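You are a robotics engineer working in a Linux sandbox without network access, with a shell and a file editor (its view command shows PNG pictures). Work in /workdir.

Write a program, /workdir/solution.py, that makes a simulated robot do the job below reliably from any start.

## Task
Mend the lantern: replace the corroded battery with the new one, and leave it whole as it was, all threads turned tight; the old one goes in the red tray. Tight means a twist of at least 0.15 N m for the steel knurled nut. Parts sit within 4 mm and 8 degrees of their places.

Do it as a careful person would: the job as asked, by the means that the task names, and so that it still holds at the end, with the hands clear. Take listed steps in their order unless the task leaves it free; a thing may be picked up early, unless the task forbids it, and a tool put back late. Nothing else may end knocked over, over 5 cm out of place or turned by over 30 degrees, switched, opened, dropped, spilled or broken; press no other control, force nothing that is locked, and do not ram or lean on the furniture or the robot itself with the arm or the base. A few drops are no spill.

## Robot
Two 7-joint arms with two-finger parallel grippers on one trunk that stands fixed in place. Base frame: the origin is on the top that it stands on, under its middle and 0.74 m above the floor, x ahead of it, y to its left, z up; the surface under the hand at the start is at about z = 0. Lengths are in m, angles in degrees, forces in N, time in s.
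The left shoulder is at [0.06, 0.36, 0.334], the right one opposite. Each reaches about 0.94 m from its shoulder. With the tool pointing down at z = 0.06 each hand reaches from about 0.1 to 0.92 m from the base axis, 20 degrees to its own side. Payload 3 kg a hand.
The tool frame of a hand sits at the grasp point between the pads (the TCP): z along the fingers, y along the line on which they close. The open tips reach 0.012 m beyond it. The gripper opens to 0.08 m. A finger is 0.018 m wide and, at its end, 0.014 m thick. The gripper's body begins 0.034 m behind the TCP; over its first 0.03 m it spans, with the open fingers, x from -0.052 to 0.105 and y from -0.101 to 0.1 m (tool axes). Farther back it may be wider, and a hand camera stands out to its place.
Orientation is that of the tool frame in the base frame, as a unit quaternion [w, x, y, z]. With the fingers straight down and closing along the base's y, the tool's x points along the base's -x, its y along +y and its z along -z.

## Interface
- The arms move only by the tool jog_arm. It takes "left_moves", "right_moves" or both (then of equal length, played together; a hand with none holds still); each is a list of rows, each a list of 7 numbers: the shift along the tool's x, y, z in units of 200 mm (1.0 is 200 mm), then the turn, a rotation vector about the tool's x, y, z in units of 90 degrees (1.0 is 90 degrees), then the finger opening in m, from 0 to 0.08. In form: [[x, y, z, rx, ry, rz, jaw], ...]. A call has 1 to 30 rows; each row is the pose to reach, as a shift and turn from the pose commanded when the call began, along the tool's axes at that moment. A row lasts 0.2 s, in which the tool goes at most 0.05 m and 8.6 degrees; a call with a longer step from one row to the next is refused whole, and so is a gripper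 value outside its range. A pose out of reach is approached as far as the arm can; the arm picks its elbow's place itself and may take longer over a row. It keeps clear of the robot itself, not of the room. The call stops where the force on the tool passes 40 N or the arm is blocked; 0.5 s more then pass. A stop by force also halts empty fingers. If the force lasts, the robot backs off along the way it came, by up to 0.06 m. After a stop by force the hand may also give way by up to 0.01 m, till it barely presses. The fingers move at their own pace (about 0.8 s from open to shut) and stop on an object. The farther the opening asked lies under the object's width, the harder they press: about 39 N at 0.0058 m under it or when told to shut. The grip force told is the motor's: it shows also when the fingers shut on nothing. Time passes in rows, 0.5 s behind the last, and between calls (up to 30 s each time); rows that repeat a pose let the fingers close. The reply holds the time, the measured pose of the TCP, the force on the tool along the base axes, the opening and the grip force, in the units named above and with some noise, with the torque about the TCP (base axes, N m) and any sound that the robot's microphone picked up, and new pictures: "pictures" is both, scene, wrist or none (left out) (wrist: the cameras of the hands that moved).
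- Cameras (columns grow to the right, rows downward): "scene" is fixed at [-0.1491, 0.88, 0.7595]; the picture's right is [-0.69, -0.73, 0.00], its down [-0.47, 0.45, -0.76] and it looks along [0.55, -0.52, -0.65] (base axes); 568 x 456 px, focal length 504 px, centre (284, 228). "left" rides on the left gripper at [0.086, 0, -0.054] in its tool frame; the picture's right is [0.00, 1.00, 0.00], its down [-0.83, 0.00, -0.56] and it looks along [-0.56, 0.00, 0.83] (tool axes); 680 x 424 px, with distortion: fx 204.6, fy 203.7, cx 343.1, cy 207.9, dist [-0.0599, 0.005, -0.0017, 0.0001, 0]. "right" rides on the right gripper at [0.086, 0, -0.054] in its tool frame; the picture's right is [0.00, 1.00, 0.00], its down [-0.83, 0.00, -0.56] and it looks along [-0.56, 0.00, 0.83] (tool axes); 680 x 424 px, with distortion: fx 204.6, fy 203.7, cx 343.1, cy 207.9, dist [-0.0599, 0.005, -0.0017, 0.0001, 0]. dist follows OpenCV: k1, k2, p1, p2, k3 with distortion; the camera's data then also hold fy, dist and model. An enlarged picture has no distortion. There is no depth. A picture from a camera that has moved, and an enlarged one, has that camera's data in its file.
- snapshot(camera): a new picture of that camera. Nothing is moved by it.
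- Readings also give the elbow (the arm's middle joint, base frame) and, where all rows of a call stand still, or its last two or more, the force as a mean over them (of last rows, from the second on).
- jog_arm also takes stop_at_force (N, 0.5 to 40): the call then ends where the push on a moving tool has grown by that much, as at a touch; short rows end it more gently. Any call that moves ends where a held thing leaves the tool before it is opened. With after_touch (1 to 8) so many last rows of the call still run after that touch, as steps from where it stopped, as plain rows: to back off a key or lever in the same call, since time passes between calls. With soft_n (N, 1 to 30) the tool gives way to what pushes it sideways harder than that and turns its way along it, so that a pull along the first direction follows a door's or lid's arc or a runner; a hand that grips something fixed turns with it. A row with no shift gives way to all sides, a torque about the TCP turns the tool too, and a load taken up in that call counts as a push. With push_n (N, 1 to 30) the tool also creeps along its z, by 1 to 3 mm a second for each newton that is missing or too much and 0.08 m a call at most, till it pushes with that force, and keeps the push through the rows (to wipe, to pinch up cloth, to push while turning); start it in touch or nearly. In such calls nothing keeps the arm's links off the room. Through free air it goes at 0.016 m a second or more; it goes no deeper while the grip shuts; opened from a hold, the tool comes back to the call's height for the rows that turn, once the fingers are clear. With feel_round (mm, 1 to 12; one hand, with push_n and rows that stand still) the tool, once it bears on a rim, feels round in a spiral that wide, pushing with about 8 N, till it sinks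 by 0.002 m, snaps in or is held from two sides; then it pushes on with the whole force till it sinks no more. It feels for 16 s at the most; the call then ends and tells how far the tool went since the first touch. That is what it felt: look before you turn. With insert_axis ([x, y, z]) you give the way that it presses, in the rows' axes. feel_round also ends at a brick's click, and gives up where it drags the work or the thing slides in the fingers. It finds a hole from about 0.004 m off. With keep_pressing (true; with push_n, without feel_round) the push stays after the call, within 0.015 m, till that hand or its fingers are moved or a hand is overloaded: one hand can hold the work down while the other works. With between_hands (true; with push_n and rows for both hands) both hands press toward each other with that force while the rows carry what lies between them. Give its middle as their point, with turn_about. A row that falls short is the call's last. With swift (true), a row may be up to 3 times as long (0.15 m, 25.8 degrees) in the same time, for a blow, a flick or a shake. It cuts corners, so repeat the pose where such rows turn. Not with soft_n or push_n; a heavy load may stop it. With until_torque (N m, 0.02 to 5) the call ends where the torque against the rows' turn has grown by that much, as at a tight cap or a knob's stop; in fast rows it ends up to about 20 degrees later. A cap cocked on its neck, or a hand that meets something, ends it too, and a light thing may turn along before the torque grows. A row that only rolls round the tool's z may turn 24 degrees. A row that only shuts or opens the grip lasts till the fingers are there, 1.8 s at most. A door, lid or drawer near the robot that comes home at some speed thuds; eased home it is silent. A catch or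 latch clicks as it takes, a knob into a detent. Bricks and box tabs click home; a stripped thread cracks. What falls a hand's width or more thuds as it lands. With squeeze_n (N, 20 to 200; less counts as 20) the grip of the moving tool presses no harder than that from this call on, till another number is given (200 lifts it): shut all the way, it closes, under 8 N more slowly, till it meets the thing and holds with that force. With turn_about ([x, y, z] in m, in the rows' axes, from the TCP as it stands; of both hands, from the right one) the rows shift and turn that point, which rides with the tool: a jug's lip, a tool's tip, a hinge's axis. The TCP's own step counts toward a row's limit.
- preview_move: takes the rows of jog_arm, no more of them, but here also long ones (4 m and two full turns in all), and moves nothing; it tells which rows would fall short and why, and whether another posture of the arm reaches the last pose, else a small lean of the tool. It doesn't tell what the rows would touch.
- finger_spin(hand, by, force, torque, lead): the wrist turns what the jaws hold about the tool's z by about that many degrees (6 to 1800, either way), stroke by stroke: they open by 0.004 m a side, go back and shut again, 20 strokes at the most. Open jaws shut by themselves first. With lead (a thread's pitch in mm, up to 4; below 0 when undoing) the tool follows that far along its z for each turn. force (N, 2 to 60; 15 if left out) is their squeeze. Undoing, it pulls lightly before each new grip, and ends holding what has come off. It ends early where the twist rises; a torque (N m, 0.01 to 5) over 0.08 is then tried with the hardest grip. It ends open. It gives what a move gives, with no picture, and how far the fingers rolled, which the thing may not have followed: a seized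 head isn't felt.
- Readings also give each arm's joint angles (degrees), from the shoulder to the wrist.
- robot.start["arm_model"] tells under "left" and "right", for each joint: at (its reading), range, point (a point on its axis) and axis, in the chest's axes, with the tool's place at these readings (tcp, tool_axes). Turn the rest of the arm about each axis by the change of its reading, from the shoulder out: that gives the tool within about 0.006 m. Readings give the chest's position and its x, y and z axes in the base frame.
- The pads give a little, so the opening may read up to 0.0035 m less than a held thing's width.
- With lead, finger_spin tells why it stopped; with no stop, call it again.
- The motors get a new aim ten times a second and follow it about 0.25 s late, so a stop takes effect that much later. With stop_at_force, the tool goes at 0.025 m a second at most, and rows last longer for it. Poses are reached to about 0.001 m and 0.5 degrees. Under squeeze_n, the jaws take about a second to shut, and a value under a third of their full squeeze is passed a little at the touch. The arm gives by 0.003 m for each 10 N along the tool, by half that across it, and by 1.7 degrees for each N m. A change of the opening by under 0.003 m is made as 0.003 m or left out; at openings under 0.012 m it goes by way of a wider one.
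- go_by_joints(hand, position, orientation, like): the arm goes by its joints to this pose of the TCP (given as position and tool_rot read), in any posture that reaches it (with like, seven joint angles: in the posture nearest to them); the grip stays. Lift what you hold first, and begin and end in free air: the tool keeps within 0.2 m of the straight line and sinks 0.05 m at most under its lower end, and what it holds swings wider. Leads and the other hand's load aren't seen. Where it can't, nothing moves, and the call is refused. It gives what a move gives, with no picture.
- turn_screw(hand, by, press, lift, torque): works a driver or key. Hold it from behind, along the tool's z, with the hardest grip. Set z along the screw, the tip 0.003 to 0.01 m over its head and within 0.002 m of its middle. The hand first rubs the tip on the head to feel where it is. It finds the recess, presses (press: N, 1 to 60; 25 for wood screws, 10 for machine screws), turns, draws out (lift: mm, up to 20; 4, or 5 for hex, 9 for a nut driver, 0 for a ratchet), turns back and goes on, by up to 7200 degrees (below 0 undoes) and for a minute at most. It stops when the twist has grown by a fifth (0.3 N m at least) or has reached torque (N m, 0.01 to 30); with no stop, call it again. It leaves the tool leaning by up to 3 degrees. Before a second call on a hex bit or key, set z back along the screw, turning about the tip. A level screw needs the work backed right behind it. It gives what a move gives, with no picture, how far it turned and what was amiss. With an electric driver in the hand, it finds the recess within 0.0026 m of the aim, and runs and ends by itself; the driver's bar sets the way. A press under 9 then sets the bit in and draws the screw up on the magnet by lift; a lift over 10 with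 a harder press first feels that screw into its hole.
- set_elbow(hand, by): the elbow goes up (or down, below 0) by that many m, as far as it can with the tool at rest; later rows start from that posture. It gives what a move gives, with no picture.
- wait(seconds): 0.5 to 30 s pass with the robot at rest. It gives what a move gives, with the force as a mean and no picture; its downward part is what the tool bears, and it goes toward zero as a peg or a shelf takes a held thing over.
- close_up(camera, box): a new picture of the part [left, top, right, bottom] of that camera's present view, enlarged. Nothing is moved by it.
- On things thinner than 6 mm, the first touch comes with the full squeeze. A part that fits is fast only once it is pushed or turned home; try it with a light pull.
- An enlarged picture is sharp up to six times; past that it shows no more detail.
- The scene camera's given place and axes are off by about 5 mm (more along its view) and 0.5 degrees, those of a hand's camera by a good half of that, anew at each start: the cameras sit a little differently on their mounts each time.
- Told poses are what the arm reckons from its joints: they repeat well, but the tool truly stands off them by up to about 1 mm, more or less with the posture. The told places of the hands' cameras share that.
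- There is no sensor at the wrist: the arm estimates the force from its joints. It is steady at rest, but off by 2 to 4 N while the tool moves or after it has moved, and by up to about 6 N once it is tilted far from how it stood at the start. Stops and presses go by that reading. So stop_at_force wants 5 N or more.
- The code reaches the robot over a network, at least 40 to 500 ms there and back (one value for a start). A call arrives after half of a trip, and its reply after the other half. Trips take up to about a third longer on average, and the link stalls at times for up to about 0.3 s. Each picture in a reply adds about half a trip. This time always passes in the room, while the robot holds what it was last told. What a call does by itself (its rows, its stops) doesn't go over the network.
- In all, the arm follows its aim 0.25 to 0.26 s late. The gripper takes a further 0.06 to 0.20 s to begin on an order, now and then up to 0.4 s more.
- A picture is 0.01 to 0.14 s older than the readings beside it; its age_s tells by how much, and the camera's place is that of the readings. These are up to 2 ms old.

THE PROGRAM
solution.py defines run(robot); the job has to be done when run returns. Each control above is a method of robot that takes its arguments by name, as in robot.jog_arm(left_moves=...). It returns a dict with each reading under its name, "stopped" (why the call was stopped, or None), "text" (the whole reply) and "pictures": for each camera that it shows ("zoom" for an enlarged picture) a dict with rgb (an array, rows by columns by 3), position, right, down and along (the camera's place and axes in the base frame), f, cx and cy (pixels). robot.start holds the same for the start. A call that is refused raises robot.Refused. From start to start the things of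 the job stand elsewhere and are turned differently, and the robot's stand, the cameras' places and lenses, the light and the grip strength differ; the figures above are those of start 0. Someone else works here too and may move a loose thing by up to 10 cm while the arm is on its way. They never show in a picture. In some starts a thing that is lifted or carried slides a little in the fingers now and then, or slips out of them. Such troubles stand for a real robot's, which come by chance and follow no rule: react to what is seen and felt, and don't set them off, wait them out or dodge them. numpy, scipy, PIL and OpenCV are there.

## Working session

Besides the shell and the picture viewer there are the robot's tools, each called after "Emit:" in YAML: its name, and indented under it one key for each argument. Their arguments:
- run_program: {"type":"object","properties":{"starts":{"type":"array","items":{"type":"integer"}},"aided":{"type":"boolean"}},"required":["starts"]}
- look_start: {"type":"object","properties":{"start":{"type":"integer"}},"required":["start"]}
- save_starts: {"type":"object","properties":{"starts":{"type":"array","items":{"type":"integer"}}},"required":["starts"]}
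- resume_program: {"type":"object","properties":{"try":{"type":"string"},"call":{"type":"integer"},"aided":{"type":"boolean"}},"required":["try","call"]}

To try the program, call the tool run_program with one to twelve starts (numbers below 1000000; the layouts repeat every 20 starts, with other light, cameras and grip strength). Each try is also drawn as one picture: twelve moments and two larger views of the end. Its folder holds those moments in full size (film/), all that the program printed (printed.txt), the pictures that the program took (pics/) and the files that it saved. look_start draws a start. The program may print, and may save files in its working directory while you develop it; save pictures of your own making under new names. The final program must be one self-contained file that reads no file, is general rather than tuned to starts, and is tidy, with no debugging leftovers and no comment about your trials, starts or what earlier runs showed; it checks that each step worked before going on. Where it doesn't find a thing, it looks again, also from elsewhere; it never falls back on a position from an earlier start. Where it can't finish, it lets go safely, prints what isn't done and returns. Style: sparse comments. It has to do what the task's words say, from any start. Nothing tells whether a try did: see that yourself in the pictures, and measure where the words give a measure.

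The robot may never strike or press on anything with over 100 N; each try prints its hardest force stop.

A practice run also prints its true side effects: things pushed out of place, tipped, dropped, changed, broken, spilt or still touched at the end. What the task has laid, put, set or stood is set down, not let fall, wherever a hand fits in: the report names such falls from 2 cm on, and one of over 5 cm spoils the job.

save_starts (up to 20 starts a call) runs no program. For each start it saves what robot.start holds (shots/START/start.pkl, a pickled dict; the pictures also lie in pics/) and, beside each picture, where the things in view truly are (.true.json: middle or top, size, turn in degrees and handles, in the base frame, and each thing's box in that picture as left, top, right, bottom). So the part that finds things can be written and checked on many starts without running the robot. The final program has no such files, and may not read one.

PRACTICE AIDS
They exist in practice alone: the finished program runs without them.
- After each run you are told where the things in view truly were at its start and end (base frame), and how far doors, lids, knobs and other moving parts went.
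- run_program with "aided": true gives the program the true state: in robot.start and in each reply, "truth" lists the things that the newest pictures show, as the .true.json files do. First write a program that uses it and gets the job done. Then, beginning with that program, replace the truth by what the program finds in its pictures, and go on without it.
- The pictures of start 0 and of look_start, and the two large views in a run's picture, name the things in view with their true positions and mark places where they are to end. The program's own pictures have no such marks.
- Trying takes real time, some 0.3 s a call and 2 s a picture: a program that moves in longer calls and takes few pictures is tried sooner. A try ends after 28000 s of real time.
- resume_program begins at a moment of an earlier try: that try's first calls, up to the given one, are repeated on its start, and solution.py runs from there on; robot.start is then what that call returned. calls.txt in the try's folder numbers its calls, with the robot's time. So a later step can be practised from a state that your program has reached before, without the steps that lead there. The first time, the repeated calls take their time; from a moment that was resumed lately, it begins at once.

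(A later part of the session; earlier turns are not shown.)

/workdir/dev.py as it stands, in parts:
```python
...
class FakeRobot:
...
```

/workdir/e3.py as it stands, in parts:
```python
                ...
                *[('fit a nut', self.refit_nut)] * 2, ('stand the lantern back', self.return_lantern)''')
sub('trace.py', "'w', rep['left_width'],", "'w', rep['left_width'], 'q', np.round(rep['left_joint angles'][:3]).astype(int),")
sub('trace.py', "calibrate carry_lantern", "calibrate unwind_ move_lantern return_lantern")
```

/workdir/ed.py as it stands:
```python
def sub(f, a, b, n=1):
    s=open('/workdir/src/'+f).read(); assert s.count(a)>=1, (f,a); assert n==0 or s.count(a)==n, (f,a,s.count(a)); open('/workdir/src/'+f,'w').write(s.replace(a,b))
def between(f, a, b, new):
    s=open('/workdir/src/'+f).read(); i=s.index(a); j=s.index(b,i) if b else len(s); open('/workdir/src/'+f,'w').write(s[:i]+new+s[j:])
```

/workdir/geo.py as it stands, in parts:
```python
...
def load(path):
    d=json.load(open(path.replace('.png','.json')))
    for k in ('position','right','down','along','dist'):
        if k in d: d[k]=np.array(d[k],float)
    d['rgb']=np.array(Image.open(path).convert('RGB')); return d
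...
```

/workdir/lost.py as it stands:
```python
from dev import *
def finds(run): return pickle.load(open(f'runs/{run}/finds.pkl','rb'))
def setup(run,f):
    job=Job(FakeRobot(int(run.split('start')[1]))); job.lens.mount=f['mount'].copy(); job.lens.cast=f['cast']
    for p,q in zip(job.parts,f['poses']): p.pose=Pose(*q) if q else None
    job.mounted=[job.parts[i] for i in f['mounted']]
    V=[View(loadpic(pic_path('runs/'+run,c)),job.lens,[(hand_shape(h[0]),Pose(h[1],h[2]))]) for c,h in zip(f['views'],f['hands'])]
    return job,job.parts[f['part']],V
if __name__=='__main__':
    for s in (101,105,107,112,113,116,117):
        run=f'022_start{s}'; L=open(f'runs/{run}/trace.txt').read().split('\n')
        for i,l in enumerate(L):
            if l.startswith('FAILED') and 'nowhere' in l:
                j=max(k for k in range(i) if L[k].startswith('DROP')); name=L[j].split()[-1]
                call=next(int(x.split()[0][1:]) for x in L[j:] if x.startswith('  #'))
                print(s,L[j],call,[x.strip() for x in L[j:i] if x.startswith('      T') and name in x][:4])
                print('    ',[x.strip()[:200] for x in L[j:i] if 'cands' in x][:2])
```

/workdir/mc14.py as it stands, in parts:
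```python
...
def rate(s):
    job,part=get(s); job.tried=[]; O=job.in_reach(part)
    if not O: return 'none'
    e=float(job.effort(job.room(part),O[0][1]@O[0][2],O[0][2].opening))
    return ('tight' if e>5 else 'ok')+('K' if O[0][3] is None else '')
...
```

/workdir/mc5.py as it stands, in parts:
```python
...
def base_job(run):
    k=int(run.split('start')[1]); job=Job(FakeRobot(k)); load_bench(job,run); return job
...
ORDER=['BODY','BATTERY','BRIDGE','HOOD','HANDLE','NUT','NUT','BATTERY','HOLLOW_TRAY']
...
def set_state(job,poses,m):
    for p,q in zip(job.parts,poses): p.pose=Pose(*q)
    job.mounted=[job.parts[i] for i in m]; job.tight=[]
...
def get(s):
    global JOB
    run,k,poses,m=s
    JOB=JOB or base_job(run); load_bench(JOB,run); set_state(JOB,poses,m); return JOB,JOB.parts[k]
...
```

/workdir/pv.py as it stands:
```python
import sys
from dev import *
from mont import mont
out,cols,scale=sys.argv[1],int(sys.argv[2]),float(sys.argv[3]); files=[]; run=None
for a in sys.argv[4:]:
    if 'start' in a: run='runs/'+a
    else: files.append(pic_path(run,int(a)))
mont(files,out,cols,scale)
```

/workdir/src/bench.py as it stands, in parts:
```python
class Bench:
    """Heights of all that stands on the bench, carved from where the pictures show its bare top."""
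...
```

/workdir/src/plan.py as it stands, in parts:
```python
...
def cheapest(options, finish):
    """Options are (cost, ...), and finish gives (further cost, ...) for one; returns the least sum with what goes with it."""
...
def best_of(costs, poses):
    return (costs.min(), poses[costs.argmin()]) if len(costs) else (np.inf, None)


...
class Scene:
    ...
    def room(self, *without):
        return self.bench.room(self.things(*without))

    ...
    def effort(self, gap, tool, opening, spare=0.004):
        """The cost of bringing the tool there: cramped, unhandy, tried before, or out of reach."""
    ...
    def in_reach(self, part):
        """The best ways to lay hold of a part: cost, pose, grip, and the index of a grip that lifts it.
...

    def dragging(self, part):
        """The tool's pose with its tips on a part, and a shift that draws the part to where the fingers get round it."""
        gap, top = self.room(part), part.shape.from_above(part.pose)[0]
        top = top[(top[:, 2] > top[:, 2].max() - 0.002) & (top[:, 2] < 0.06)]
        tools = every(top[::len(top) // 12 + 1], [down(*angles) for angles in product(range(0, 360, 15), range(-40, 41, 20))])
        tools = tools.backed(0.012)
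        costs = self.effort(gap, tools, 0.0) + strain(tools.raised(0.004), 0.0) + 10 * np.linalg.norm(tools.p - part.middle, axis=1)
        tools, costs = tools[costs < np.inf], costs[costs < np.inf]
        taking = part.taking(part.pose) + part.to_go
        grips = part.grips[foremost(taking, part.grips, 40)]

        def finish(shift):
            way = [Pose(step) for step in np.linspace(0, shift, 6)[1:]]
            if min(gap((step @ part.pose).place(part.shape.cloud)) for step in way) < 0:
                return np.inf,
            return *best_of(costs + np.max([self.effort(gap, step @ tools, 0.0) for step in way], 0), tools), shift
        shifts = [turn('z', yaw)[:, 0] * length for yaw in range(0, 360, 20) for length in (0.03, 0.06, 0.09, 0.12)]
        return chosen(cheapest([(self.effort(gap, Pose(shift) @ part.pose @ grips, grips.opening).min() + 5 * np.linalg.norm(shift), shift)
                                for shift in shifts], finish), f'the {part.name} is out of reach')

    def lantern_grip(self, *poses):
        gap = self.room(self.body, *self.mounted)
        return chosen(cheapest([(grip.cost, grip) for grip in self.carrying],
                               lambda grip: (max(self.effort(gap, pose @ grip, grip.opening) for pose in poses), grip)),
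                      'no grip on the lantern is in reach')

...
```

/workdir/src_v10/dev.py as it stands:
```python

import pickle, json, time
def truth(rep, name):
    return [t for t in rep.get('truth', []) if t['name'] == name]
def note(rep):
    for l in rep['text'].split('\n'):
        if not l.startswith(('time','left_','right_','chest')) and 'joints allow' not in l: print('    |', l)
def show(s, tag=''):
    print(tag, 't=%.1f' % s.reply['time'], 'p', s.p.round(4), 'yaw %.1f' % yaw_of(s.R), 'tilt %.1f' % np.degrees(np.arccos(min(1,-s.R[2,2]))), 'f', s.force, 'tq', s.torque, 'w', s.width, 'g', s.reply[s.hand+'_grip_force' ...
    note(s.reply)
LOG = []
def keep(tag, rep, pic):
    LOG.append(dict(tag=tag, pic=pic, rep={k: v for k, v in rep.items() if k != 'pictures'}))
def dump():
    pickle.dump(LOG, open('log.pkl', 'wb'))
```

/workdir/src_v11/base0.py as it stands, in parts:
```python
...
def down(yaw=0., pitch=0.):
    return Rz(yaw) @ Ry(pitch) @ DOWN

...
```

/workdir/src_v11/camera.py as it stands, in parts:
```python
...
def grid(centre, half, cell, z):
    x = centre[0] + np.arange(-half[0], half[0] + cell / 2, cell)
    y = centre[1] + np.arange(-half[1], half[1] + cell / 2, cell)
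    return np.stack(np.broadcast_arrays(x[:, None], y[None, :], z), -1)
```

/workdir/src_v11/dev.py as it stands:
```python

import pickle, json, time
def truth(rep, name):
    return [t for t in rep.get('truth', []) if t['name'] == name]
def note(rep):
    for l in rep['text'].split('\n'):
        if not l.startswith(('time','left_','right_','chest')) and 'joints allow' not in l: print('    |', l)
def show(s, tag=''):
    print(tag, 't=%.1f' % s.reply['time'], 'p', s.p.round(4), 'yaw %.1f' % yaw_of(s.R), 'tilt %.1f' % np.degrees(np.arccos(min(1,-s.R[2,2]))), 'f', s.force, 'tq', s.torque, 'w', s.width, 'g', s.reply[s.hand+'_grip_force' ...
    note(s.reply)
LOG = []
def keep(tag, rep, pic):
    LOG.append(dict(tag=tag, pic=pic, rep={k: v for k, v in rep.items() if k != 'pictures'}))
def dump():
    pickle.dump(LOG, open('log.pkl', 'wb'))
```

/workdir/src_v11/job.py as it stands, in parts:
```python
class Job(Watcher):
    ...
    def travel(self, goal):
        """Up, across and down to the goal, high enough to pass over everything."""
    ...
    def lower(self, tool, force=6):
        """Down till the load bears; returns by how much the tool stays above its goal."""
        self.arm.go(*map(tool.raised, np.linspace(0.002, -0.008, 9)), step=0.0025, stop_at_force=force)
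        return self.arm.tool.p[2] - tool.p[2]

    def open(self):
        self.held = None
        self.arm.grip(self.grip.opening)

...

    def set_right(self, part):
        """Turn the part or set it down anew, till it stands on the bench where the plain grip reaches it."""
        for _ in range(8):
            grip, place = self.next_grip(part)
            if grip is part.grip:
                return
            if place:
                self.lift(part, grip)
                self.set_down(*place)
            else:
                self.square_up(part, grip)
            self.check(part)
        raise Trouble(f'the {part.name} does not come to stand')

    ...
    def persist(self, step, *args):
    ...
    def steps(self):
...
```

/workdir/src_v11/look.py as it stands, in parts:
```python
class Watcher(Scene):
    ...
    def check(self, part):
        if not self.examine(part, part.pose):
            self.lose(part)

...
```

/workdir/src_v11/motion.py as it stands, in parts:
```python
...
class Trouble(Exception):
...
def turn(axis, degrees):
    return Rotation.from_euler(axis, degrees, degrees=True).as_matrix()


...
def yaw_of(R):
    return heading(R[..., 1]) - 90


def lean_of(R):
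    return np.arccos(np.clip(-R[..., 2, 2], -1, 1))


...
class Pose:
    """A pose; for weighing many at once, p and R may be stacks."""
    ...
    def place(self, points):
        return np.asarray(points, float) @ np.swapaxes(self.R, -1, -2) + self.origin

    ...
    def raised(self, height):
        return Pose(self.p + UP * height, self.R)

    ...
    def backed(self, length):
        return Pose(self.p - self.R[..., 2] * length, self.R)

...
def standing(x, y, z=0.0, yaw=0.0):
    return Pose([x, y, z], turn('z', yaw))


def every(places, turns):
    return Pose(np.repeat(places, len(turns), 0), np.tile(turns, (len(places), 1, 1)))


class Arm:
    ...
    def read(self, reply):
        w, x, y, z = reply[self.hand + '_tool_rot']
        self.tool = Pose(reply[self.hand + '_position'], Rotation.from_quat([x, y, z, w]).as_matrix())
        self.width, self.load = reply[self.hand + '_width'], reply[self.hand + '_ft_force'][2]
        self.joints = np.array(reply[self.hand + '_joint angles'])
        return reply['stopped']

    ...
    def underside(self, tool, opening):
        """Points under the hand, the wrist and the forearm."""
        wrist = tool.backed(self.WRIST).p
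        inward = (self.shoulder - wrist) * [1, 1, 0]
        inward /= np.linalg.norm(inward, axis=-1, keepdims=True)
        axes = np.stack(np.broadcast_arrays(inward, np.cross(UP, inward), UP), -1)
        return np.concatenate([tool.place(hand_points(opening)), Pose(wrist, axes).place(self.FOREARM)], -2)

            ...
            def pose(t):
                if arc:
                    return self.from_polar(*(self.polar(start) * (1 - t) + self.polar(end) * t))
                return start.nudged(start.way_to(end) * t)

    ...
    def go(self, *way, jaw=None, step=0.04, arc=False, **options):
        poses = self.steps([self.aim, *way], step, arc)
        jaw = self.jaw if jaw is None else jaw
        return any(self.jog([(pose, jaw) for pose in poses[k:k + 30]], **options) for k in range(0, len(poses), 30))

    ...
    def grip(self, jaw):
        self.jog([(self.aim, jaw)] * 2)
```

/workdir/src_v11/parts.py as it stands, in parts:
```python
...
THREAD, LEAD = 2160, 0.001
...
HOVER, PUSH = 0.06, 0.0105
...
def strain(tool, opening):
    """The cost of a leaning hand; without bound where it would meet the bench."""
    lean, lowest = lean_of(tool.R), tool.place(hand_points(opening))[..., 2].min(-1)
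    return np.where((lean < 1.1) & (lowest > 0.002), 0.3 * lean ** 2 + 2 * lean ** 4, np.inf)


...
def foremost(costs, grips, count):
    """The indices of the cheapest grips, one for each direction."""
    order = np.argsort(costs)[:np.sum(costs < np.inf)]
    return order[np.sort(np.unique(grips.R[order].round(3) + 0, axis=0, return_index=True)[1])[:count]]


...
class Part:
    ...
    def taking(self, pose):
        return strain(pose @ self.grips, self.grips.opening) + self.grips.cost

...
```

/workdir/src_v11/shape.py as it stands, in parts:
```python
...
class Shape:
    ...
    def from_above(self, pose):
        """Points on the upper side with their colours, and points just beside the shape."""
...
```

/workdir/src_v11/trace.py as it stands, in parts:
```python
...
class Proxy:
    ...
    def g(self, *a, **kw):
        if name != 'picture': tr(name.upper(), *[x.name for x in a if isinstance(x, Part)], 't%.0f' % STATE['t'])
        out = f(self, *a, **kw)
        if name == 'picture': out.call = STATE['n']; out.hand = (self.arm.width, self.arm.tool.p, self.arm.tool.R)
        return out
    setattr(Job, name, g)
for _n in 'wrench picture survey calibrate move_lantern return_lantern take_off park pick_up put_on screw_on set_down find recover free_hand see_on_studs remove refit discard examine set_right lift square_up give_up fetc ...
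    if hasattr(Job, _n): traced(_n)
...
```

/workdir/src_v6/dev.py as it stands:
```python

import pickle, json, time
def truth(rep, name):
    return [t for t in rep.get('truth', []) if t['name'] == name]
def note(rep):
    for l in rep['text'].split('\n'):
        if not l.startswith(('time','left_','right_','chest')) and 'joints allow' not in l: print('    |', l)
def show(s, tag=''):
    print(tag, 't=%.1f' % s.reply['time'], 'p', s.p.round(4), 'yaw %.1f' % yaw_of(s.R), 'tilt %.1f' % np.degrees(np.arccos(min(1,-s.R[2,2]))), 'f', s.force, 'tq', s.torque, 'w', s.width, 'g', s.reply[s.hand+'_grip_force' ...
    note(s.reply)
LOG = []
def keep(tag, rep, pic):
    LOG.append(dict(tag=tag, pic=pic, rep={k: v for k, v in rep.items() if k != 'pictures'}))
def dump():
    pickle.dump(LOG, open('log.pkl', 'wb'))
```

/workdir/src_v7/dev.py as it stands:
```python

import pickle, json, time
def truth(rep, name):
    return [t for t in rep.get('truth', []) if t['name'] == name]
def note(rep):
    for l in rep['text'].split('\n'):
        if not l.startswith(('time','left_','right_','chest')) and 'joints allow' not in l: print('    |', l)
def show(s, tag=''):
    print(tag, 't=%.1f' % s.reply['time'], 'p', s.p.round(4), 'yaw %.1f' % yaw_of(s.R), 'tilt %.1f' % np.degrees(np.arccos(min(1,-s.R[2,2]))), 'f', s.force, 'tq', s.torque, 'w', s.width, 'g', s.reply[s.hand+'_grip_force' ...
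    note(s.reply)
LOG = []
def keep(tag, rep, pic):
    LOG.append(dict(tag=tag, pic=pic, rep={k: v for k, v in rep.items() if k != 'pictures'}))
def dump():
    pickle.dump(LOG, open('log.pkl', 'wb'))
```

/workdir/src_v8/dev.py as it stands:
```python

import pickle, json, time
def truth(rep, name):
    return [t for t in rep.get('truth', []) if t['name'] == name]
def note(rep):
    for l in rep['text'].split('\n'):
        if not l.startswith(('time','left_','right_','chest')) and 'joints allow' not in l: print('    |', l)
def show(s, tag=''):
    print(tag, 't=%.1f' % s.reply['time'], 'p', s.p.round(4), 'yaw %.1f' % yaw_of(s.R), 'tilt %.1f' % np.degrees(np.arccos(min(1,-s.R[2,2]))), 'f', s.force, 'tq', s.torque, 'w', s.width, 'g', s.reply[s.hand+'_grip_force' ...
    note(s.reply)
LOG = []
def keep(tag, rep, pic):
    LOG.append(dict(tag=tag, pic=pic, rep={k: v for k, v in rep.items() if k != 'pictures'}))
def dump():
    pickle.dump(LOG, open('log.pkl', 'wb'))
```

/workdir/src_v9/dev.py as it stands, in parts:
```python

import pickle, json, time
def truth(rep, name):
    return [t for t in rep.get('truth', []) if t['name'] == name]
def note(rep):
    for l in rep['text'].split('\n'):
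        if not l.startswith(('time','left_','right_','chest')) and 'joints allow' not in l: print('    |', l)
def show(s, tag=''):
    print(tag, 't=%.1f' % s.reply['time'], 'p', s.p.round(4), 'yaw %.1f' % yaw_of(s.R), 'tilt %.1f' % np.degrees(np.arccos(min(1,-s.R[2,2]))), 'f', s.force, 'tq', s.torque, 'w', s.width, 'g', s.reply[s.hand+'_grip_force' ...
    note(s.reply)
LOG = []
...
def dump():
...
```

```bash
cd /workdir && python3 - <<'E'
from ed import *
between('plan.py','    def dragging(self, part):','    def lantern_grip(self', '''    def dragging(self, part):
        """Only for a part that is hemmed in: the tool's pose with its tips on it, and a shift that draws it out."""
        gap, top = self.room(part), part.shape.from_above(part.pose)[0]
        if any(self.effort(gap, pose @ grip, grip.opening) < 6 for _, pose, grip, _ in self.in_reach(part)):
            return None
        top = top[(top[:, 2] > top[:, 2].max() - 0.002) & (top[:, 2] < 0.06)]
        turns = [down(*angles) for angles in product(range(0, 360, 15), range(-40, 41, 20))]
        tools = every(top[::len(top) // 12 + 1], turns).backed(0.012)
        costs = self.effort(gap, tools, 0.0) + strain(tools.raised(0.004), 0.0) + 10 * np.linalg.norm(tools.p - part.middle, axis=1)
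        tools, costs = tools[costs < np.inf], costs[costs < np.inf]
        grips = part.grips[foremost(part.taking(part.pose) + part.to_go, part.grips, 40)]

        def finish(shift):
            way = [Pose(step) for step in np.linspace(0, shift.p, 6)[1:]]
            if min(gap((step @ part.pose).place(part.shape.cloud)) for step in way) < 0:
                return (np.inf,)
            return *best_of(costs + np.max([self.effort(gap, step @ tools, 0.0) for step in way], 0), tools), shift
        shifts = [(5 * length, Pose(turn('z', yaw)[:, 0] * length)) for yaw in range(0, 360, 20) for length in (0.03, 0.06, 0.09, 0.12)]
        return cheapest([(cost + self.effort(gap, shift @ part.pose @ grips, grips.opening).min(initial=np.inf), shift)
                         for cost, shift in shifts], finish)[1:]

''')
sub('job.py','''    def set_right(self, part):
        """Turn the part or set it down anew, till it stands on the bench where the plain grip reaches it."""
        for _ in range(8):
''','''    def draw_out(self, part, tool, shift):
        self.arm.jaw, self.goal = 0.0, tool
        self.travel(tool.backed(HOVER))
        self.arm.go(tool.backed(0.008), step=0.004, stop_at_force=7)
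        if abs(self.lower(tool)) > 0.007:
            raise Trouble(f'the hand met something at the {part.name}')
        pressed = self.arm.aim.raised(-0.003)
        self.arm.go(pressed, shift @ pressed, step=0.006, pressing=True)
        part.pose = shift @ part.pose
        self.arm.go(self.arm.aim.backed(HOVER), step=0.02)
        self.check(part)

    def set_right(self, part):
        """Draw the part out, turn it or set it down anew, till it stands on the bench where the plain grip reaches it."""
        for _ in range(8):
            if drag := self.dragging(part):
                self.draw_out(part, *drag)
''')
sub('trace.py',"bare_hood tip_off'","bare_hood tip_off draw_out'")
E
./build.sh; cat > t50.py <<'E'
from mc5 import *
run='047_start281'
F=finds(run); f=[f for f in F if f['call']==467][0]
job=base_job(run); set_state(job,f['poses'],f['mounted']); part=job.bridge
print(part.pose.p,part.pose.yaw,job.body.pose.p,job.body.pose.yaw)
gap=job.room(part)
for it in range(4):
    d=job.dragging(part); print('drag',d and (d[0].p,yaw_of(d[0].R),np.degrees(lean_of(d[0].R)),d[1].p,job.effort(gap,d[0],0.0), gap(job.arm.underside(d[0],0.0))))
    O=job.in_reach(part); print([round(float(job.effort(gap,p@g,g.opening)),2) for _,p,g,_ in O])
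    if O: job.tried.append(O[0][1]@O[0][2])
E
python3 t50.py; cat t47.py | head -30
```

```text
1726 solution.py
[0.42   0.5698 0.    ] -140.39878004713057 [ 0.3412  0.506  -0.    ] -53.91680943247521
drag None
[0.21, 0.21, 0.31, 0.21, 0.46, 0.46, 5.76]
drag None
[1.21, 0.21, 0.46, 0.46, 1.21, 1.31, 5.76]
drag None
[2.21, 0.21, 0.46, 0.46, 2.21, 2.31, 5.76]
drag None
[3.21, 0.21, 0.46, 0.46, 0.65, 3.21, 3.31, 3.31]
from mc14 import *
O=pickle.load(open(sys.argv[1] if len(sys.argv)>1 else 'M14.pkl','rb'))
B=[m for m,r in O if r=='none']
B=[m for m in B if m[1] in(2,3,4)][::2]+[m for m in B if m[1] in (5,6)][::4]
I=[]
for m in B[:25]:
    job,part=get(m)
    h=np.max([job.bench.height,*[job.bench.cover(*t) for t in job.things(part)]],0)
    img=cv2.applyColorMap((np.sqrt(h/0.28)*255).astype(np.uint8),cv2.COLORMAP_JET); img[h==0]=255
    img[(h==0)&~job.handy(job.bench.cells)]=200
    img[job.bench.cover(part.shape,part.pose)>0]=(255,0,255)
    img=img[20:125,50:200][::-1,::-1].copy(); img[0]=0; img[:,0]=0
    I.append(cv2.resize(img,None,fx=1.8,fy=1.8,interpolation=0))
while len(I)%5: I.append(0*I[0])
cv2.imwrite('v/a.png',np.vstack([np.hstack(I[k:k+5]) for k in range(0,len(I),5)]))
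```

```bash
cd /workdir && sed -i 's/^print(part.pose.p,part.pose.yaw/part.pose=standing(0.464,0.5265,0,-143.8)\nprint(part.pose.p,part.pose.yaw/' t50.py && python3 t50.py; python3 pv.py v/a.png 2 0.8 047_start281 460 471
```

```text
[0.464  0.5265 0.    ] -143.8 [ 0.3412  0.506  -0.    ] -53.91680943247521
drag None
[5.76]
drag (array([0.4935, 0.5636, 0.0233]), np.float64(-15.0), np.float64(20.00000000000001), array([-0.03 ,  0.052,  0.   ]), array(0.5062), np.float32(0.0075))
[6.76]
drag (array([0.4935, 0.5636, 0.0233]), np.float64(-15.0), np.float64(20.00000000000001), array([-0.03 ,  0.052,  0.   ]), array(0.5062), np.float32(0.0075))
[7.76]
drag (array([0.4935, 0.5636, 0.0233]), np.float64(-15.0), np.float64(20.00000000000001), array([-0.03 ,  0.052,  0.   ]), array(0.5062), np.float32(0.0075))
[]
```

View /workdir/v/a.png

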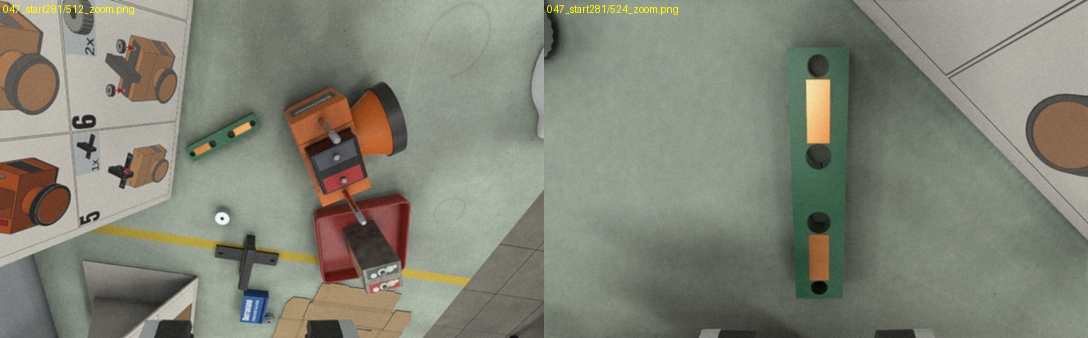

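```bash
cd /workdir && python3 - <<'E'
from ed import *
sub('plan.py',"tools = every(top[::len(top) // 12 + 1], turns).backed(0.012)","tools = every(part.middle + (top[::len(top) // 12 + 1] - part.middle) * [0.8, 0.8, 1], turns).backed(0.012)")
E
./build.sh; python3 t50.py; grep -n "MOVE_LANTERN" -A12 runs/047_start281/trace.txt | cut -c1-160; grep -n "class FakeRobot" -A8 dev.py
```

```text
1726 solution.py
[0.464  0.5265 0.    ] -143.8 [ 0.3412  0.506  -0.    ] -53.91680943247521
drag None
[5.76]
drag (array([0.4815, 0.5413, 0.024 ]), np.float64(-15.0), np.float64(0.0), array([-0.03 ,  0.052,  0.   ]), array(5.7563), np.float32(0.0025))
[6.76]
drag (array([0.4815, 0.5413, 0.024 ]), np.float64(-15.0), np.float64(0.0), array([-0.03 ,  0.052,  0.   ]), array(5.7563), np.float32(0.0025))
[7.76]
drag (array([0.4815, 0.5413, 0.024 ]), np.float64(-15.0), np.float64(0.0), array([-0.03 ,  0.052,  0.   ]), array(5.7563), np.float32(0.0025))
[]
17:MOVE_LANTERN new battery t21
18-  #12 t27 jog16  [0.2829, 0.4066, 0.2134] yaw 7.0 tilt 30.1 f [0.6, 0.1, 1.0] tz 0.22 w 0.0384 q [-23 -28  14]  
19-  #13 t28 jog1 {'stop_at_force': 15} [0.2829, 0.4067, 0.2134] yaw 6.8 tilt 30.2 f [0.9, 0.0, 0.6] tz 0.23 w 0.0384 q [-23 -28  14]  
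20-  #14 close_up [233, 118, 448, 253]
21-    fit LIDDED fit_lantern [0.2535 0.4039 0.    ] yaw -83.1 tilt 0.0 moved [0.3 0.8 0. ] 0.0 share 0.92 
22-  #15 t29 jog1  [0.2755, 0.4061, 0.2009] yaw 6.8 tilt 29.8 f [0.6, -0.7, 1.6] tz 0.27 w 0.0384 q [-23 -28  13]  
23-  #16 t32 jog12 {'stop_at_force': 7} [0.2531, 0.4039, 0.1618] yaw 6.8 tilt 29.8 f [0.2, -0.7, 0.8] tz 0.28 w 0.0384 q [-23 -26  14]  
24-  #17 snapshot 
25-  #18 t34 jog2  [0.2533, 0.4036, 0.1619] yaw 6.8 tilt 29.8 f [0.6, -2.6, 0.8] tz 0.3 w 0.0156 q [-23 -26  14]  
26-  #19 t35 jog3  [0.2543, 0.4036, 0.1731] yaw 6.8 tilt 29.7 f [-1.2, -0.3, -12.1] tz 0.0 w 0.0156 q [-22 -28  13]  
27-  #20 t38 jog12  [0.3431, 0.5044, 0.1727] yaw 26.6 tilt 29.9 f [-2.6, -2.4, -9.6] tz 0.1 w 0.0156 q [-33  -6   6]  
28-  #21 t40 jog12 {'stop_at_force': 6} [0.3442, 0.5039, 0.1626] yaw 27.0 tilt 30.4 f [-3.1, -0.8, -8.6] tz 0.28 w 0.0156 q [-33  -4   6] STOP stopped in row 7 
29-  #22 t41 jog2  [0.3438, 0.5036, 0.163] yaw 27.0 tilt 30.4 f [-1.9, 0.3, 1.1] tz 0.23 w 0.0384 q [-33  -4   6]  
88:class FakeRobot:
89-    class Refused(Exception): pass
90-    def __init__(s,k): s.start=pickle.load(open(f'/workdir/shots/{k%20}/start.pkl','rb'))
91-def snaps(run): return [int(l.split()[0]) for l in open(run+'/calls.txt') if l.split()[-1]=='snapshot']
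92-def replay_survey(run):
93-    run='runs/'+run; job=Job(FakeRobot(int(run.split('start')[1])))
94-    calls=snaps(run)[:3]; it=iter(calls)
95-    def look_from(tool,*things): return View(loadpic(pic_path(run,next(it))),job.lens,[(hand_shape(0.08),tool)])
96-    job.look_from=look_from; job.survey(); return job
```

```bash
cd /workdir && python3 - <<'E'
from ed import *
between('plan.py','        gap, top = self.room(part), part.shape.from_above','        costs = self.effort(gap, tools, 0.0) + strain', '''        gap, corners = self.room(part), part.pose.place(part.shape.corners)
        top = corners[corners[:, 2] > corners[:, 2].max() - 0.002]
        if top[0, 2] > 0.06 or any(self.effort(gap, pose @ grip, grip.opening) < 6 for _, pose, grip, _ in self.in_reach(part)):
            return None
        spots = np.unique((0.44 * (top + top[:, None]) + 0.12 * top.mean(0)).reshape(-1, 3).round(3), axis=0)
        turns = [down(*angles) for angles in product(range(0, 360, 15), range(-40, 41, 10))]
        tools = every(spots[::len(spots) // 12 + 1], turns).backed(0.012)
''')
E
./build.sh; python3 t50.py; cat > mc15.py <<'E'
from mc14 import *
def test(a):
    m,r0=a; r=rate(m); job,part=get(m); t=time.process_time()
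    if r[:2]=='ok': return r,'-',0
    job.tried=[p@g for _,p,g,_ in job.in_reach(part)]
    d=job.dragging(part); job.tried=[]
    if not d: return r,'no' if d==() else 'skip',time.process_time()-t
    tool,shift=d
    t=time.process_time()-t; e=float(job.effort(job.room(part),tool,0.0))
    P=list(m[2]); P[m[1]]=(P[m[1]][0]+shift.p,P[m[1]][1])
    return r,('T' if e>5 else 'D')+rate((m[0],m[1],P,m[3])),t
if __name__=='__main__':
    O=[a for a in pickle.load(open(sys.argv[1],'rb')) if a[1]!='ok']
    R=Pool(2).map(test,O,chunksize=2); pickle.dump([(a[0],'none') for a,r in zip(O,R) if r[:2]==('none','no')],open('M15.pkl','wb'))
    C=collections.defaultdict(collections.Counter)
    for (m,_),r in zip(O,R): C[ORDER[m[1]],r[0]][r[1]]+=1
    for k in sorted(C): print(*k,dict(C[k]))
    print(np.percentile([r[2] for r in R],[50,90,100]))
E
time python3 mc15.py M14.pkl
```

```text
1727 solution.py
[0.464  0.5265 0.    ] -143.8 [ 0.3412  0.506  -0.    ] -53.91680943247521
drag None
[5.76]
drag (array([0.495 , 0.5531, 0.0233]), np.float64(-15.0), np.float64(20.00000000000001), array([-0.03 ,  0.052,  0.   ]), array(0.5062), np.float32(0.0075))
[6.76]
drag (array([0.495 , 0.5531, 0.0233]), np.float64(-15.0), np.float64(20.00000000000001), array([-0.03 ,  0.052,  0.   ]), array(0.5062), np.float32(0.0075))
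[7.76]
drag (array([0.495 , 0.5531, 0.0233]), np.float64(-15.0), np.float64(20.00000000000001), array([-0.03 ,  0.052,  0.   ]), array(0.5062), np.float32(0.0075))
[]
BATTERY okK {'-': 4}
BRIDGE none {'Dok': 7, 'Tok': 2, 'no': 3}
BRIDGE ok {'-': 11}
BRIDGE okK {'-': 26}
BRIDGE tight {'Dok': 1, 'skip': 3}
BRIDGE tightK {'Dok': 4}
HANDLE none {'no': 2}
HANDLE ok {'-': 4}
HANDLE okK {'-': 22}
HANDLE tight {'Dok': 1, 'skip': 1}
HANDLE tightK {'Dok': 1}
HOOD none {'Dok': 9, 'Tok': 1}
HOOD ok {'-': 10}
HOOD okK {'-': 8}
HOOD tight {'skip': 1}
HOOD tightK {'Dok': 2}
NUT none {'Tok': 4, 'no': 4, 'Dok': 10}
NUT tight {'Dok': 11, 'Tok': 5, 'skip': 2}
[0.     1.0619 1.2982]
real	0m57.035s
user	1m37.163s
sys	0m15.300s
```

```bash
cd /workdir && cat > mk13.py <<'E'
from lost import *
import base64, zlib
run='047_start281'
f=[f for f in finds(run) if f['call']==467][0]
st=FakeRobot(281).start
st={k:v for k,v in st.items()}; pic=dict(st['pictures']['left']); pic['rgb']=np.zeros_like(pic['rgb']); st['pictures']={'left':pic}; st.pop('truth',None)
blob=dict(start=st,poses=f['poses'],mounted=f['mounted'],mount=f['mount'],cast=f['cast'],height=pickle.load(open(f'runs/{run}/height.pkl','rb')))
open('src/x13.py','w').write('''

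import base64, zlib
BLOB = pickle.loads(zlib.decompress(base64.b64decode(%r)))
FORCED = []
_dr = Job.dragging
def _dr2(self, part):
    if part is not self.bridge and part not in FORCED:
        FORCED.append(part); keep = self.in_reach; self.in_reach = lambda part: []
        d = _dr(self, part); del self.in_reach
    else: d = _dr(self, part)
    if d: tr('    drag', d[0].p, 'lean %%.0f' %% np.degrees(lean_of(d[0].R)), d[1].p, 'to', (d[1] @ part.pose).p, '%%.1f' %% part.pose.yaw)
    return d
Job.dragging = _dr2
def _run(robot):
    now = robot.start; robot.start = BLOB['start']
    job = Job(robot); job.arm.read(robot.wait(seconds=0.5)); job.arm.aim = job.arm.tool; job.arm.jaw = 0.04
    job.lens.mount, job.lens.cast = BLOB['mount'], BLOB['cast']
    for p, q in zip(job.parts, BLOB['poses']): p.pose = Pose(*q)
    job.mounted = [job.parts[i] for i in BLOB['mounted']]
    for nut in job.nuts: nut.slack = THREAD
    b = Bench.__new__(Bench); b.cells = grid(job.arm.shoulder[:2] + [0.3, 0.0], (0.36, 0.55), b.CELL, 0.0); b.height = BLOB['height']; job.bench = b
    job.home = standing(0.2535, 0.4039, 0, -83.1)
    job.bridge.pose = standing(0.464, 0.5265, 0, -143.8)
    for step in job.steps()[-6:]: job.persist(*step[1:])
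''' % base64.b64encode(zlib.compress(pickle.dumps(blob))).decode())
E
ls shots | tr '\n' ' '
```

```text
0 1 10 11 12 13 14 15 16 17 18 19 2 3 4 5 6 7 8 9 
```

Emit:
save_starts:
  starts: [281]

```text
shots/281: start.pkl, pics/000_scene.true.json, pics/000_right.true.json, pics/000_left.true.json
```

```bash
cd /workdir && sed -i "s|^st=FakeRobot(281).start|st=pickle.load(open('shots/281/start.pkl','rb'))|" mk13.py && python3 mk13.py && ./build.sh trace.py x13.py && ls -la solution.py
```

```text
1856 solution.py
-rw-r--r-- 1 agent agent 105065 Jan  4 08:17 solution.py
```

Emit:
resume_program:
  try: "047_start281"
  call: 467
  aided: true

```text
start 281: the program ran to its end; ended at 5812 s after 2176 calls; force stops 0; side effects: none; picture: runs/049_start281/film.png
truly, at the start (base frame, m): orange lantern middle [0.231, 0.401, 0.074], turned -83.0 degrees; new battery middle [0.337, 0.326, 0.053], turned -90.0 degrees; lantern hood middle [0.254, 0.403, 0.101], turned -83.0 degrees; lantern handle middle [0.254, 0.403, 0.147], turned -83.0 degrees; steel knurled nut middle [0.248, 0.446, 0.138], turned -83.0 degrees; steel knurled nut middle [0.259, 0.361, 0.138], turned -83.0 degrees; scrap tray top [0.235, 0.641, 0.004], turned -67.0 degrees; leaflet middle [0.582, -0.12, 0.133], turned -90.0 degrees; leaflet middle [0.607, 0.409, 0.133], turned -94.0 degrees; long valve cover middle [0.398, 0.03, 0.007], turned -90.0 degrees; red bolt carton middle [0.408, 0.284, 0.01], turned -98.0 degrees; refilled battery middle [0.298, -0.12, 0.058], turned -90.0 degrees; rubber valve cap middle [0.283, 0.048, 0.006], turned -90.0 degrees; rubber valve cap middle [0.283, 0.094, 0.006], turned -90.0 degrees; rubber valve cap middle [0.283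, 0.002, 0.006], turned -90.0 degrees
truly, at the end (base frame, m): 
truly, parts that move: flat brown box inner wall turns from 90 (shut) to 0 (open) degrees: 0 at the start, 0 to 0 on the way, -0 at the end; flat brown box right front ear turns from 90 (shut) to 0 (open) degrees: -0 at the start, -0 to -0 on the way, 0 at the end; flat brown box wall top turns from 90 (shut) to 0 (open) degrees: -0 at the start, -0 to -0 on the way, -0 at the end; flat brown box front wall turns from 90 (shut) to 0 (open) degrees: -0 at the start, -0 to -0 on the way, 0 at the end; flat brown box right side turns from 90 (shut) to 0 (open) degrees: -0 at the start, -0.1 to -0 on the way, -0.1 at the end
!! #1279 the nut is out of reach
!! #1296 the nut is out of reach
!! #1313 the nut is out of reach
!! #1330 the nut is out of reach
!! #1347 the nut is out of reach
!! #1364 the nut is out of reach
!! #1364 the nut is out of reach
!! #1376 the nut is out of reach
!! #1412 the nut is out of reach
!! #1428 the nut is out of reach
!! #1445 the nut is out of reach
!! #1462 the nut is out of reach
!! #1479 the nut is out of reach
!! #1496 the nut is out of reach
!! #1513 the nut is out of reach
!! #1530 the nut is out of reach
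!! #1547 the nut is out of reach
!! #1564 the nut is out of reach
!! #1564 the nut is out of reach
!! #1576 the nut is out of reach
!! #1612 the nut is out of reach
!! #1628 the nut is out of reach
!! #1645 the nut is out of reach
!! #1662 the nut is out of reach
!! #1679 the nut is out of reach
!! #1696 the nut is out of reach
!! #1713 the nut is out of reach
!! #1730 the nut is out of reach
!! #1747 the nut is out of reach
!! #1764 the nut is out of reach
!! #1764 the nut is out of reach
!! #1776 the nut is out of reach
!! #1812 the nut is out of reach
!! #1828 the nut is out of reach
!! #1845 the nut is out of reach
!! #1862 the nut is out of reach
!! #1879 the nut is out of reach
!! #1896 the nut is out of reach
!! #1913 the nut is out of reach
!! #1930 the nut is out of reach
!! #1947 the nut is out of reach
!! #1964 the nut is out of reach
!! #1964 the nut is out of reach
!! #1976 the nut is out of reach
!! #2012 the nut is out of reach
!! #2028 the nut is out of reach
!! #2045 the nut is out of reach
!! #2062 the nut is out of reach
!! #2079 the nut is out of reach
!! #2096 the nut is out of reach
!! #2113 the nut is out of reach
!! #2130 the nut is out of reach
!! #2147 the nut is out of reach
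!! #2164 the nut is out of reach
!! #2164 the nut is out of reach
!! #2176 the nut is out of reach
!! #2176 the nut is out of reach

  File "solution.py", line 907, in lose
    raise Trouble(f'the {part.name} {why}')
<run_path>.Trouble: the nut is out of reach

During handling of the above exception, another exception occurred:

Traceback (most recent call last):
  File "solution.py", line 1828, in run
    try: _run(Proxy(robot))
         ~~~~^^^^^^^^^^^^^^
  File "solution.py", line 1856, in _run
    for step in job.steps()[-6:]: job.persist(*step[1:])
                                  ~~~~~~~~~~~^^^^^^^^^^^
  File "solution.py", line 1695, in persist
    raise Trouble(trouble)
<run_path>.Trouble: the nut is out of reach

t=5812 calls=2176
```

```bash
cd /workdir; ls runs | tail -4; grep -nE "^(!!|DRAW_OUT|REFIT|FETCH|SCREW_ON|PUT_ON|    drag|    grip|EXAMINE|    cands)" runs/049_start281/trace.txt | cut -c1-170 | head -70
```

```text
047_start284
047_start288
047_start290
049_start281
2:REFIT contact bridge t1071
5:    grip regrasp [20.  0. 16.] w 0.0194 lean 10 effort 5.76 0.8s
15:!! Trouble the hand met something at the contact bridge
21:REFIT contact bridge t1089
24:    drag [0.494  0.5531 0.0233] lean 20 [-0.03   0.052  0.   ] to [0.4337 0.5787 0.    ] -143.9
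25:DRAW_OUT contact bridge t1089
32:EXAMINE contact bridge t1106
39:    cands contact bridge half 0.025 3.2s [0.51 0.57 r0 [435 579   6]] [0.43 0.60 r3 [435 579   6]] [0.28 0.46 r3 [441 584   6]] [0.25 0.38 r0 [442 584   6]]
40:    grip plain [ 0.  0. 14.] w 0.0194 lean 0 effort 0.51 0.1s
53:PUT_ON contact bridge t1140
68:REFIT hood t1155
71:    drag [0.34  0.19  0.059] lean 0 [-0.023  -0.0193  0.    ] to [0.3172 0.1706 0.    ] -40.1
72:DRAW_OUT hood t1155
79:EXAMINE hood t1172
87:    cands hood half 0.025 2.5s [0.81 0.94 r0 [319 171  23]] [0.51 0.59 r3 [319 171  24]] [0.51 0.59 r3 [319 171  24]] [0.26 0.36 r2 [322 175  29]]
88:    grip plain [ 0.  0. 40.] w 0.0580 lean 0 effort 0.00 0.1s
100:PUT_ON hood t1202
116:REFIT handle t1220
119:    drag [0.402 0.71  0.055] lean 0 [-0.0052 -0.0295  0.    ] to [0.3954 0.68   0.    ] 179.7
120:DRAW_OUT handle t1220
127:EXAMINE handle t1237
134:    cands handle half 0.025 3.4s [0.63 0.75 r0 [396 681  22]] [0.21 0.34 r1 [397 681  21]] [0.18 0.34 r4 [395 681  22]] [0.17 0.31 r4 [401 686  22]]
135:    grip plain [ 0.  0. 38.] w 0.0160 lean 0 effort 0.00 0.1s
147:PUT_ON handle t1268
162:REFIT nut t1283
165:    drag [0.4531 0.64   0.0258] lean 10 [-0.0282  0.0103  0.    ] to [0.4212 0.6506 0.    ] -2.3
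166:DRAW_OUT nut t1283
173:EXAMINE nut t1303
180:    cands nut half 0.025 0.9s [0.76 0.86 r0 [420 650   7]] [0.25 0.31 r2 [420 650   7]] [0.25 0.35 r1 [418 648  11]] [0.24 0.34 r1 [419 652  11]]
181:    grip plain [ 0.  0. 16.] w 0.0215 lean 0 effort 0.13 0.5s
193:PUT_ON nut t1330
203:SCREW_ON nut t1342
298:FETCH nut t1465
299:EXAMINE nut t1465
306:    cands nut half 0.025 1.6s [0.62 0.73 r2 [333 852   7]] [0.41 0.52 r0 [333 852   7]] [0.23 0.35 r1 [332 852  11]] [0.23 0.36 r1 [332 853  11]]
326:!! Trouble the nut is out of reach
339:    cands nut half 0.13 1.6s [0.65 0.77 r2 [333 852   7]] [0.45 0.57 r0 [333 852   7]] [0.34 0.58 r1 [377 837  11]] [0.34 0.54 r1 [381 806  11]]
340:EXAMINE nut t1514
348:    cands nut half 0.025 1.6s [0.58 0.68 r2 [333 852   7]] [0.41 0.50 r0 [333 852   7]] [0.25 0.36 r1 [332 851  11]] [0.23 0.47 r0 [333 852  17]]
352:!! Trouble the nut is out of reach
366:    cands nut half 0.13 1.6s [0.58 0.70 r2 [333 852   7]] [0.41 0.53 r0 [332 852   7]] [0.37 0.66 r1 [377 834  11]] [0.36 0.63 r1 [378 806  11]]
367:EXAMINE nut t1553
375:    cands nut half 0.025 1.9s [0.66 0.76 r2 [333 852   7]] [0.35 0.43 r0 [333 852   7]] [0.24 0.36 r1 [332 851  11]] [0.22 0.33 r1 [332 853  11]]
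379:!! Trouble the nut is out of reach
393:    cands nut half 0.13 1.6s [0.53 0.64 r2 [333 851   7]] [0.43 0.58 r0 [332 851   7]] [0.35 0.56 r1 [381 806  11]] [0.34 0.55 r1 [380 837  11]]
394:EXAMINE nut t1591
402:    cands nut half 0.025 1.7s [0.68 0.78 r2 [333 852   7]] [0.38 0.46 r0 [333 852   7]] [0.25 0.36 r1 [332 852  11]] [0.22 0.34 r1 [332 853  11]]
406:!! Trouble the nut is out of reach
420:    cands nut half 0.13 1.7s [0.54 0.67 r2 [333 851   7]] [0.45 0.61 r0 [332 851   7]] [0.35 0.57 r1 [380 801  11]] [0.34 0.62 r1 [377 834  11]]
421:EXAMINE nut t1630
429:    cands nut half 0.025 1.9s [0.62 0.72 r2 [333 852   7]] [0.33 0.42 r0 [333 852   7]] [0.24 0.37 r1 [332 852  11]] [0.22 0.34 r1 [332 852  11]]
433:!! Trouble the nut is out of reach
447:    cands nut half 0.13 1.8s [0.59 0.71 r2 [332 852   7]] [0.42 0.56 r0 [332 851   7]] [0.38 0.62 r1 [381 802  11]] [0.35 0.59 r1 [377 836  11]]
448:EXAMINE nut t1669
456:    cands nut half 0.025 1.9s [0.66 0.76 r2 [333 852   7]] [0.40 0.48 r0 [333 852   7]] [0.24 0.35 r1 [331 852  11]] [0.24 0.50 r0 [333 852  17]]
460:!! Trouble the nut is out of reach
474:    cands nut half 0.13 2.0s [0.58 0.70 r2 [332 852   7]] [0.41 0.54 r0 [333 852   7]] [0.35 0.57 r1 [380 806  11]] [0.33 0.59 r1 [378 806  11]]
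475:EXAMINE nut t1707
483:    cands nut half 0.025 2.0s [0.56 0.66 r2 [333 852   7]] [0.45 0.55 r0 [333 852   7]] [0.27 0.40 r1 [332 852  11]] [0.22 0.34 r1 [332 853  11]]
487:!! Trouble the nut is out of reach
501:    cands nut half 0.13 1.9s [0.62 0.74 r2 [333 852   7]] [0.47 0.61 r0 [332 852   7]] [0.39 0.62 r1 [381 806  11]] [0.35 0.59 r1 [378 802  11]]
502:EXAMINE nut t1746
510:    cands nut half 0.025 2.0s [0.66 0.77 r2 [333 852   7]] [0.38 0.46 r0 [333 852   7]] [0.23 0.34 r1 [332 853  11]] [0.23 0.49 r0 [333 852  17]]
514:!! Trouble the nut is out of reach
528:    cands nut half 0.13 2.0s [0.55 0.68 r2 [333 852   7]] [0.44 0.59 r0 [332 852   7]] [0.35 0.59 r1 [377 837  11]] [0.35 0.55 r1 [380 840  11]]
529:EXAMINE nut t1786
537:    cands nut half 0.025 2.1s [0.63 0.73 r2 [333 852   7]] [0.35 0.44 r0 [333 852   7]] [0.23 0.35 r1 [332 853  11]] [0.22 0.33 r1 [332 851  11]]
541:!! Trouble the nut is out of reach
555:    cands nut half 0.13 2.0s [0.58 0.71 r2 [333 852   7]] [0.46 0.60 r0 [332 852   7]] [0.34 0.54 r1 [381 806  11]] [0.34 0.60 r1 [377 834  11]]
556:EXAMINE nut t1825
```

```bash
cd /workdir && grep -n "T steel" runs/049_start281/trace.txt | head; sed -n 298,330p runs/049_start281/trace.txt | cut -c1-170; ./story.sh 047_start281 150 | head -40; ls runs/049_start281/pics | head -5; cat pv.py; grep -n "def pic_path" -A8 dev.py
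```

```text
FETCH nut t1465
EXAMINE nut t1465
  #194 t1470 jog14  [0.3429, 0.889, 0.3305] yaw -109.0 tilt 0.1 f [-0.3, 1.0, 2.4] tz 0.03 w 0.0285 q [-106   13   48]  
  #195 close_up [276, 106, 412, 191]
  #196 t1475 jog16  [0.2626, 0.8403, 0.3286] yaw 10.8 tilt 0.1 f [-0.1, 0.4, 1.3] tz 0.19 w 0.0285 q [-110   -6   42]  
  #197 close_up [273, 124, 409, 208]
  #198 t1479 jog17  [0.3797, 0.7991, 0.3309] yaw 131.3 tilt 0.1 f [-3.3, 1.2, 1.1] tz -0.01 w 0.0285 q [-100   -1   46]  
  #199 close_up [274, 122, 410, 207]
    cands nut half 0.025 1.6s [0.62 0.73 r2 [333 852   7]] [0.41 0.52 r0 [333 852   7]] [0.23 0.35 r1 [332 852  11]] [0.23 0.36 r1 [332 853  11]]
MOVE_LANTERN nut t1479
  #200 t1484 jog16  [0.3511, 0.5145, 0.2174] yaw 17.7 tilt 25.0 f [-0.3, -0.4, 1.4] tz 0.01 w 0.0376 q [-73 -19  47]  
  #201 t1485 jog1 {'stop_at_force': 15} [0.3513, 0.5145, 0.2165] yaw 18.3 tilt 25.0 f [-0.8, -0.2, 1.2] tz 0.03 w 0.0376 q [-73 -19  47]  
  #202 close_up [234, 110, 451, 246]
    fit LIDDED fit_lantern [ 0.3275  0.5071 -0.    ] yaw -71.9 tilt 0.0 moved [0.3 0.  0. ] -0.0 share 0.93 
  #203 t1486 jog1  [0.3456, 0.5131, 0.2033] yaw 18.3 tilt 25.0 f [0.0, -0.6, 0.7] tz 0.18 w 0.0376 q [-73 -18  47]  
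  #204 t1489 jog12 {'stop_at_force': 7} [0.3272, 0.507, 0.1627] yaw 18.3 tilt 25.0 f [0.4, -0.3, 2.1] tz 0.2 w 0.0376 q [-73 -14  48]  
  #205 snapshot 
  #206 t1491 jog2  [0.3273, 0.507, 0.1628] yaw 18.3 tilt 25.0 f [0.6, -0.6, 2.1] tz 0.2 w 0.0156 q [-73 -14  48]  
  #207 t1492 jog3  [0.3269, 0.5069, 0.174] yaw 18.3 tilt 24.9 f [-0.5, -0.6, -9.5] tz -0.18 w 0.0156 q [-72 -16  47]  
  #208 t1493 jog1  [0.3279, 0.5066, 0.1728] yaw 18.3 tilt 25.0 f [-1.1, -0.3, -9.1] tz -0.03 w 0.0156 q [-72 -16  47]  
  #209 t1495 jog12 {'stop_at_force': 6} [0.3271, 0.5068, 0.1629] yaw 18.3 tilt 25.0 f [-1.9, 1.1, -7.4] tz 0.34 w 0.0156 q [-73 -14  48] STOP stopped in row 7 (left hand)
  #210 t1496 jog2  [0.3276, 0.5072, 0.1626] yaw 18.3 tilt 25.0 f [-2.1, 0.1, 1.9] tz 0.27 w 0.0384 q [-73 -14  48]  
  #211 t1497 jog3  [0.3515, 0.5146, 0.2177] yaw 18.3 tilt 25.0 f [-2.4, -1.1, -1.1] tz -0.2 w 0.0384 q [-71 -18  45]  
  #212 close_up [234, 110, 451, 245]
    fit LIDDED fit_lantern [0.3277 0.5074 0.    ] yaw -71.9 tilt 0.0 moved [0.2 0.3 0. ] 0.0 share 0.88 
SHIFT nut t1497
PICK_UP nut t1497
SET_RIGHT nut t1497
!! Trouble the nut is out of reach
RECOVER t1497
FREE_HAND t1497
  #213 t1499 jog1  [0.3514, 0.5147, 0.2173] yaw 18.3 tilt 25.0 f [-2.5, -1.2, -1.1] tz -0.19 w 0.0384 q [-71 -18  45]  
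  #214 t1500 jog2  [0.3514, 0.5147, 0.2173] yaw 17.9 tilt 25.0 f [-1.9, -1.4, -1.1] tz -0.2 w 0.0464 q [-71 -18  45]  
 ML !152(stopped in row 4 (left hand): the ) studs0.87 !198(stopped in row 2 (left hand): the ) {0.14 0.26 r1 [380 810 11]} {0.10 0.22 r1 [482 779 11]
1001_zoom.json
1001_zoom.png
1004_zoom.json
1004_zoom.png
1006_zoom.json
import sys
from dev import *
from mont import mont
out,cols,scale=sys.argv[1],int(sys.argv[2]),float(sys.argv[3]); files=[]; run=None
for a in sys.argv[4:]:
    if 'start' in a: run='runs/'+a
    else: files.append(pic_path(run,int(a)))
mont(files,out,cols,scale)
83:def pic_path(run,c):
84-    calls=[int(l.split()[0]) for l in open(run+'/calls.txt') if l.split()[-1] in ('snapshot','close_up')]
85-    files=sorted((p for p in glob.glob(run+'/pics/*.png') if '/000_' not in p),key=lambda p:int(p.split('/')[-1].split('_')[0]))
86-    return files[calls.index(c)]
87-def tilt(p): return np.degrees(np.arccos(np.clip(p.R[2,2],-1,1)))
88-class FakeRobot:
89-    class Refused(Exception): pass
90-    def __init__(s,k): s.start=pickle.load(open(f'/workdir/shots/{k%20}/start.pkl','rb'))
91-def snaps(run): return [int(l.split()[0]) for l in open(run+'/calls.txt') if l.split()[-1]=='snapshot']
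```

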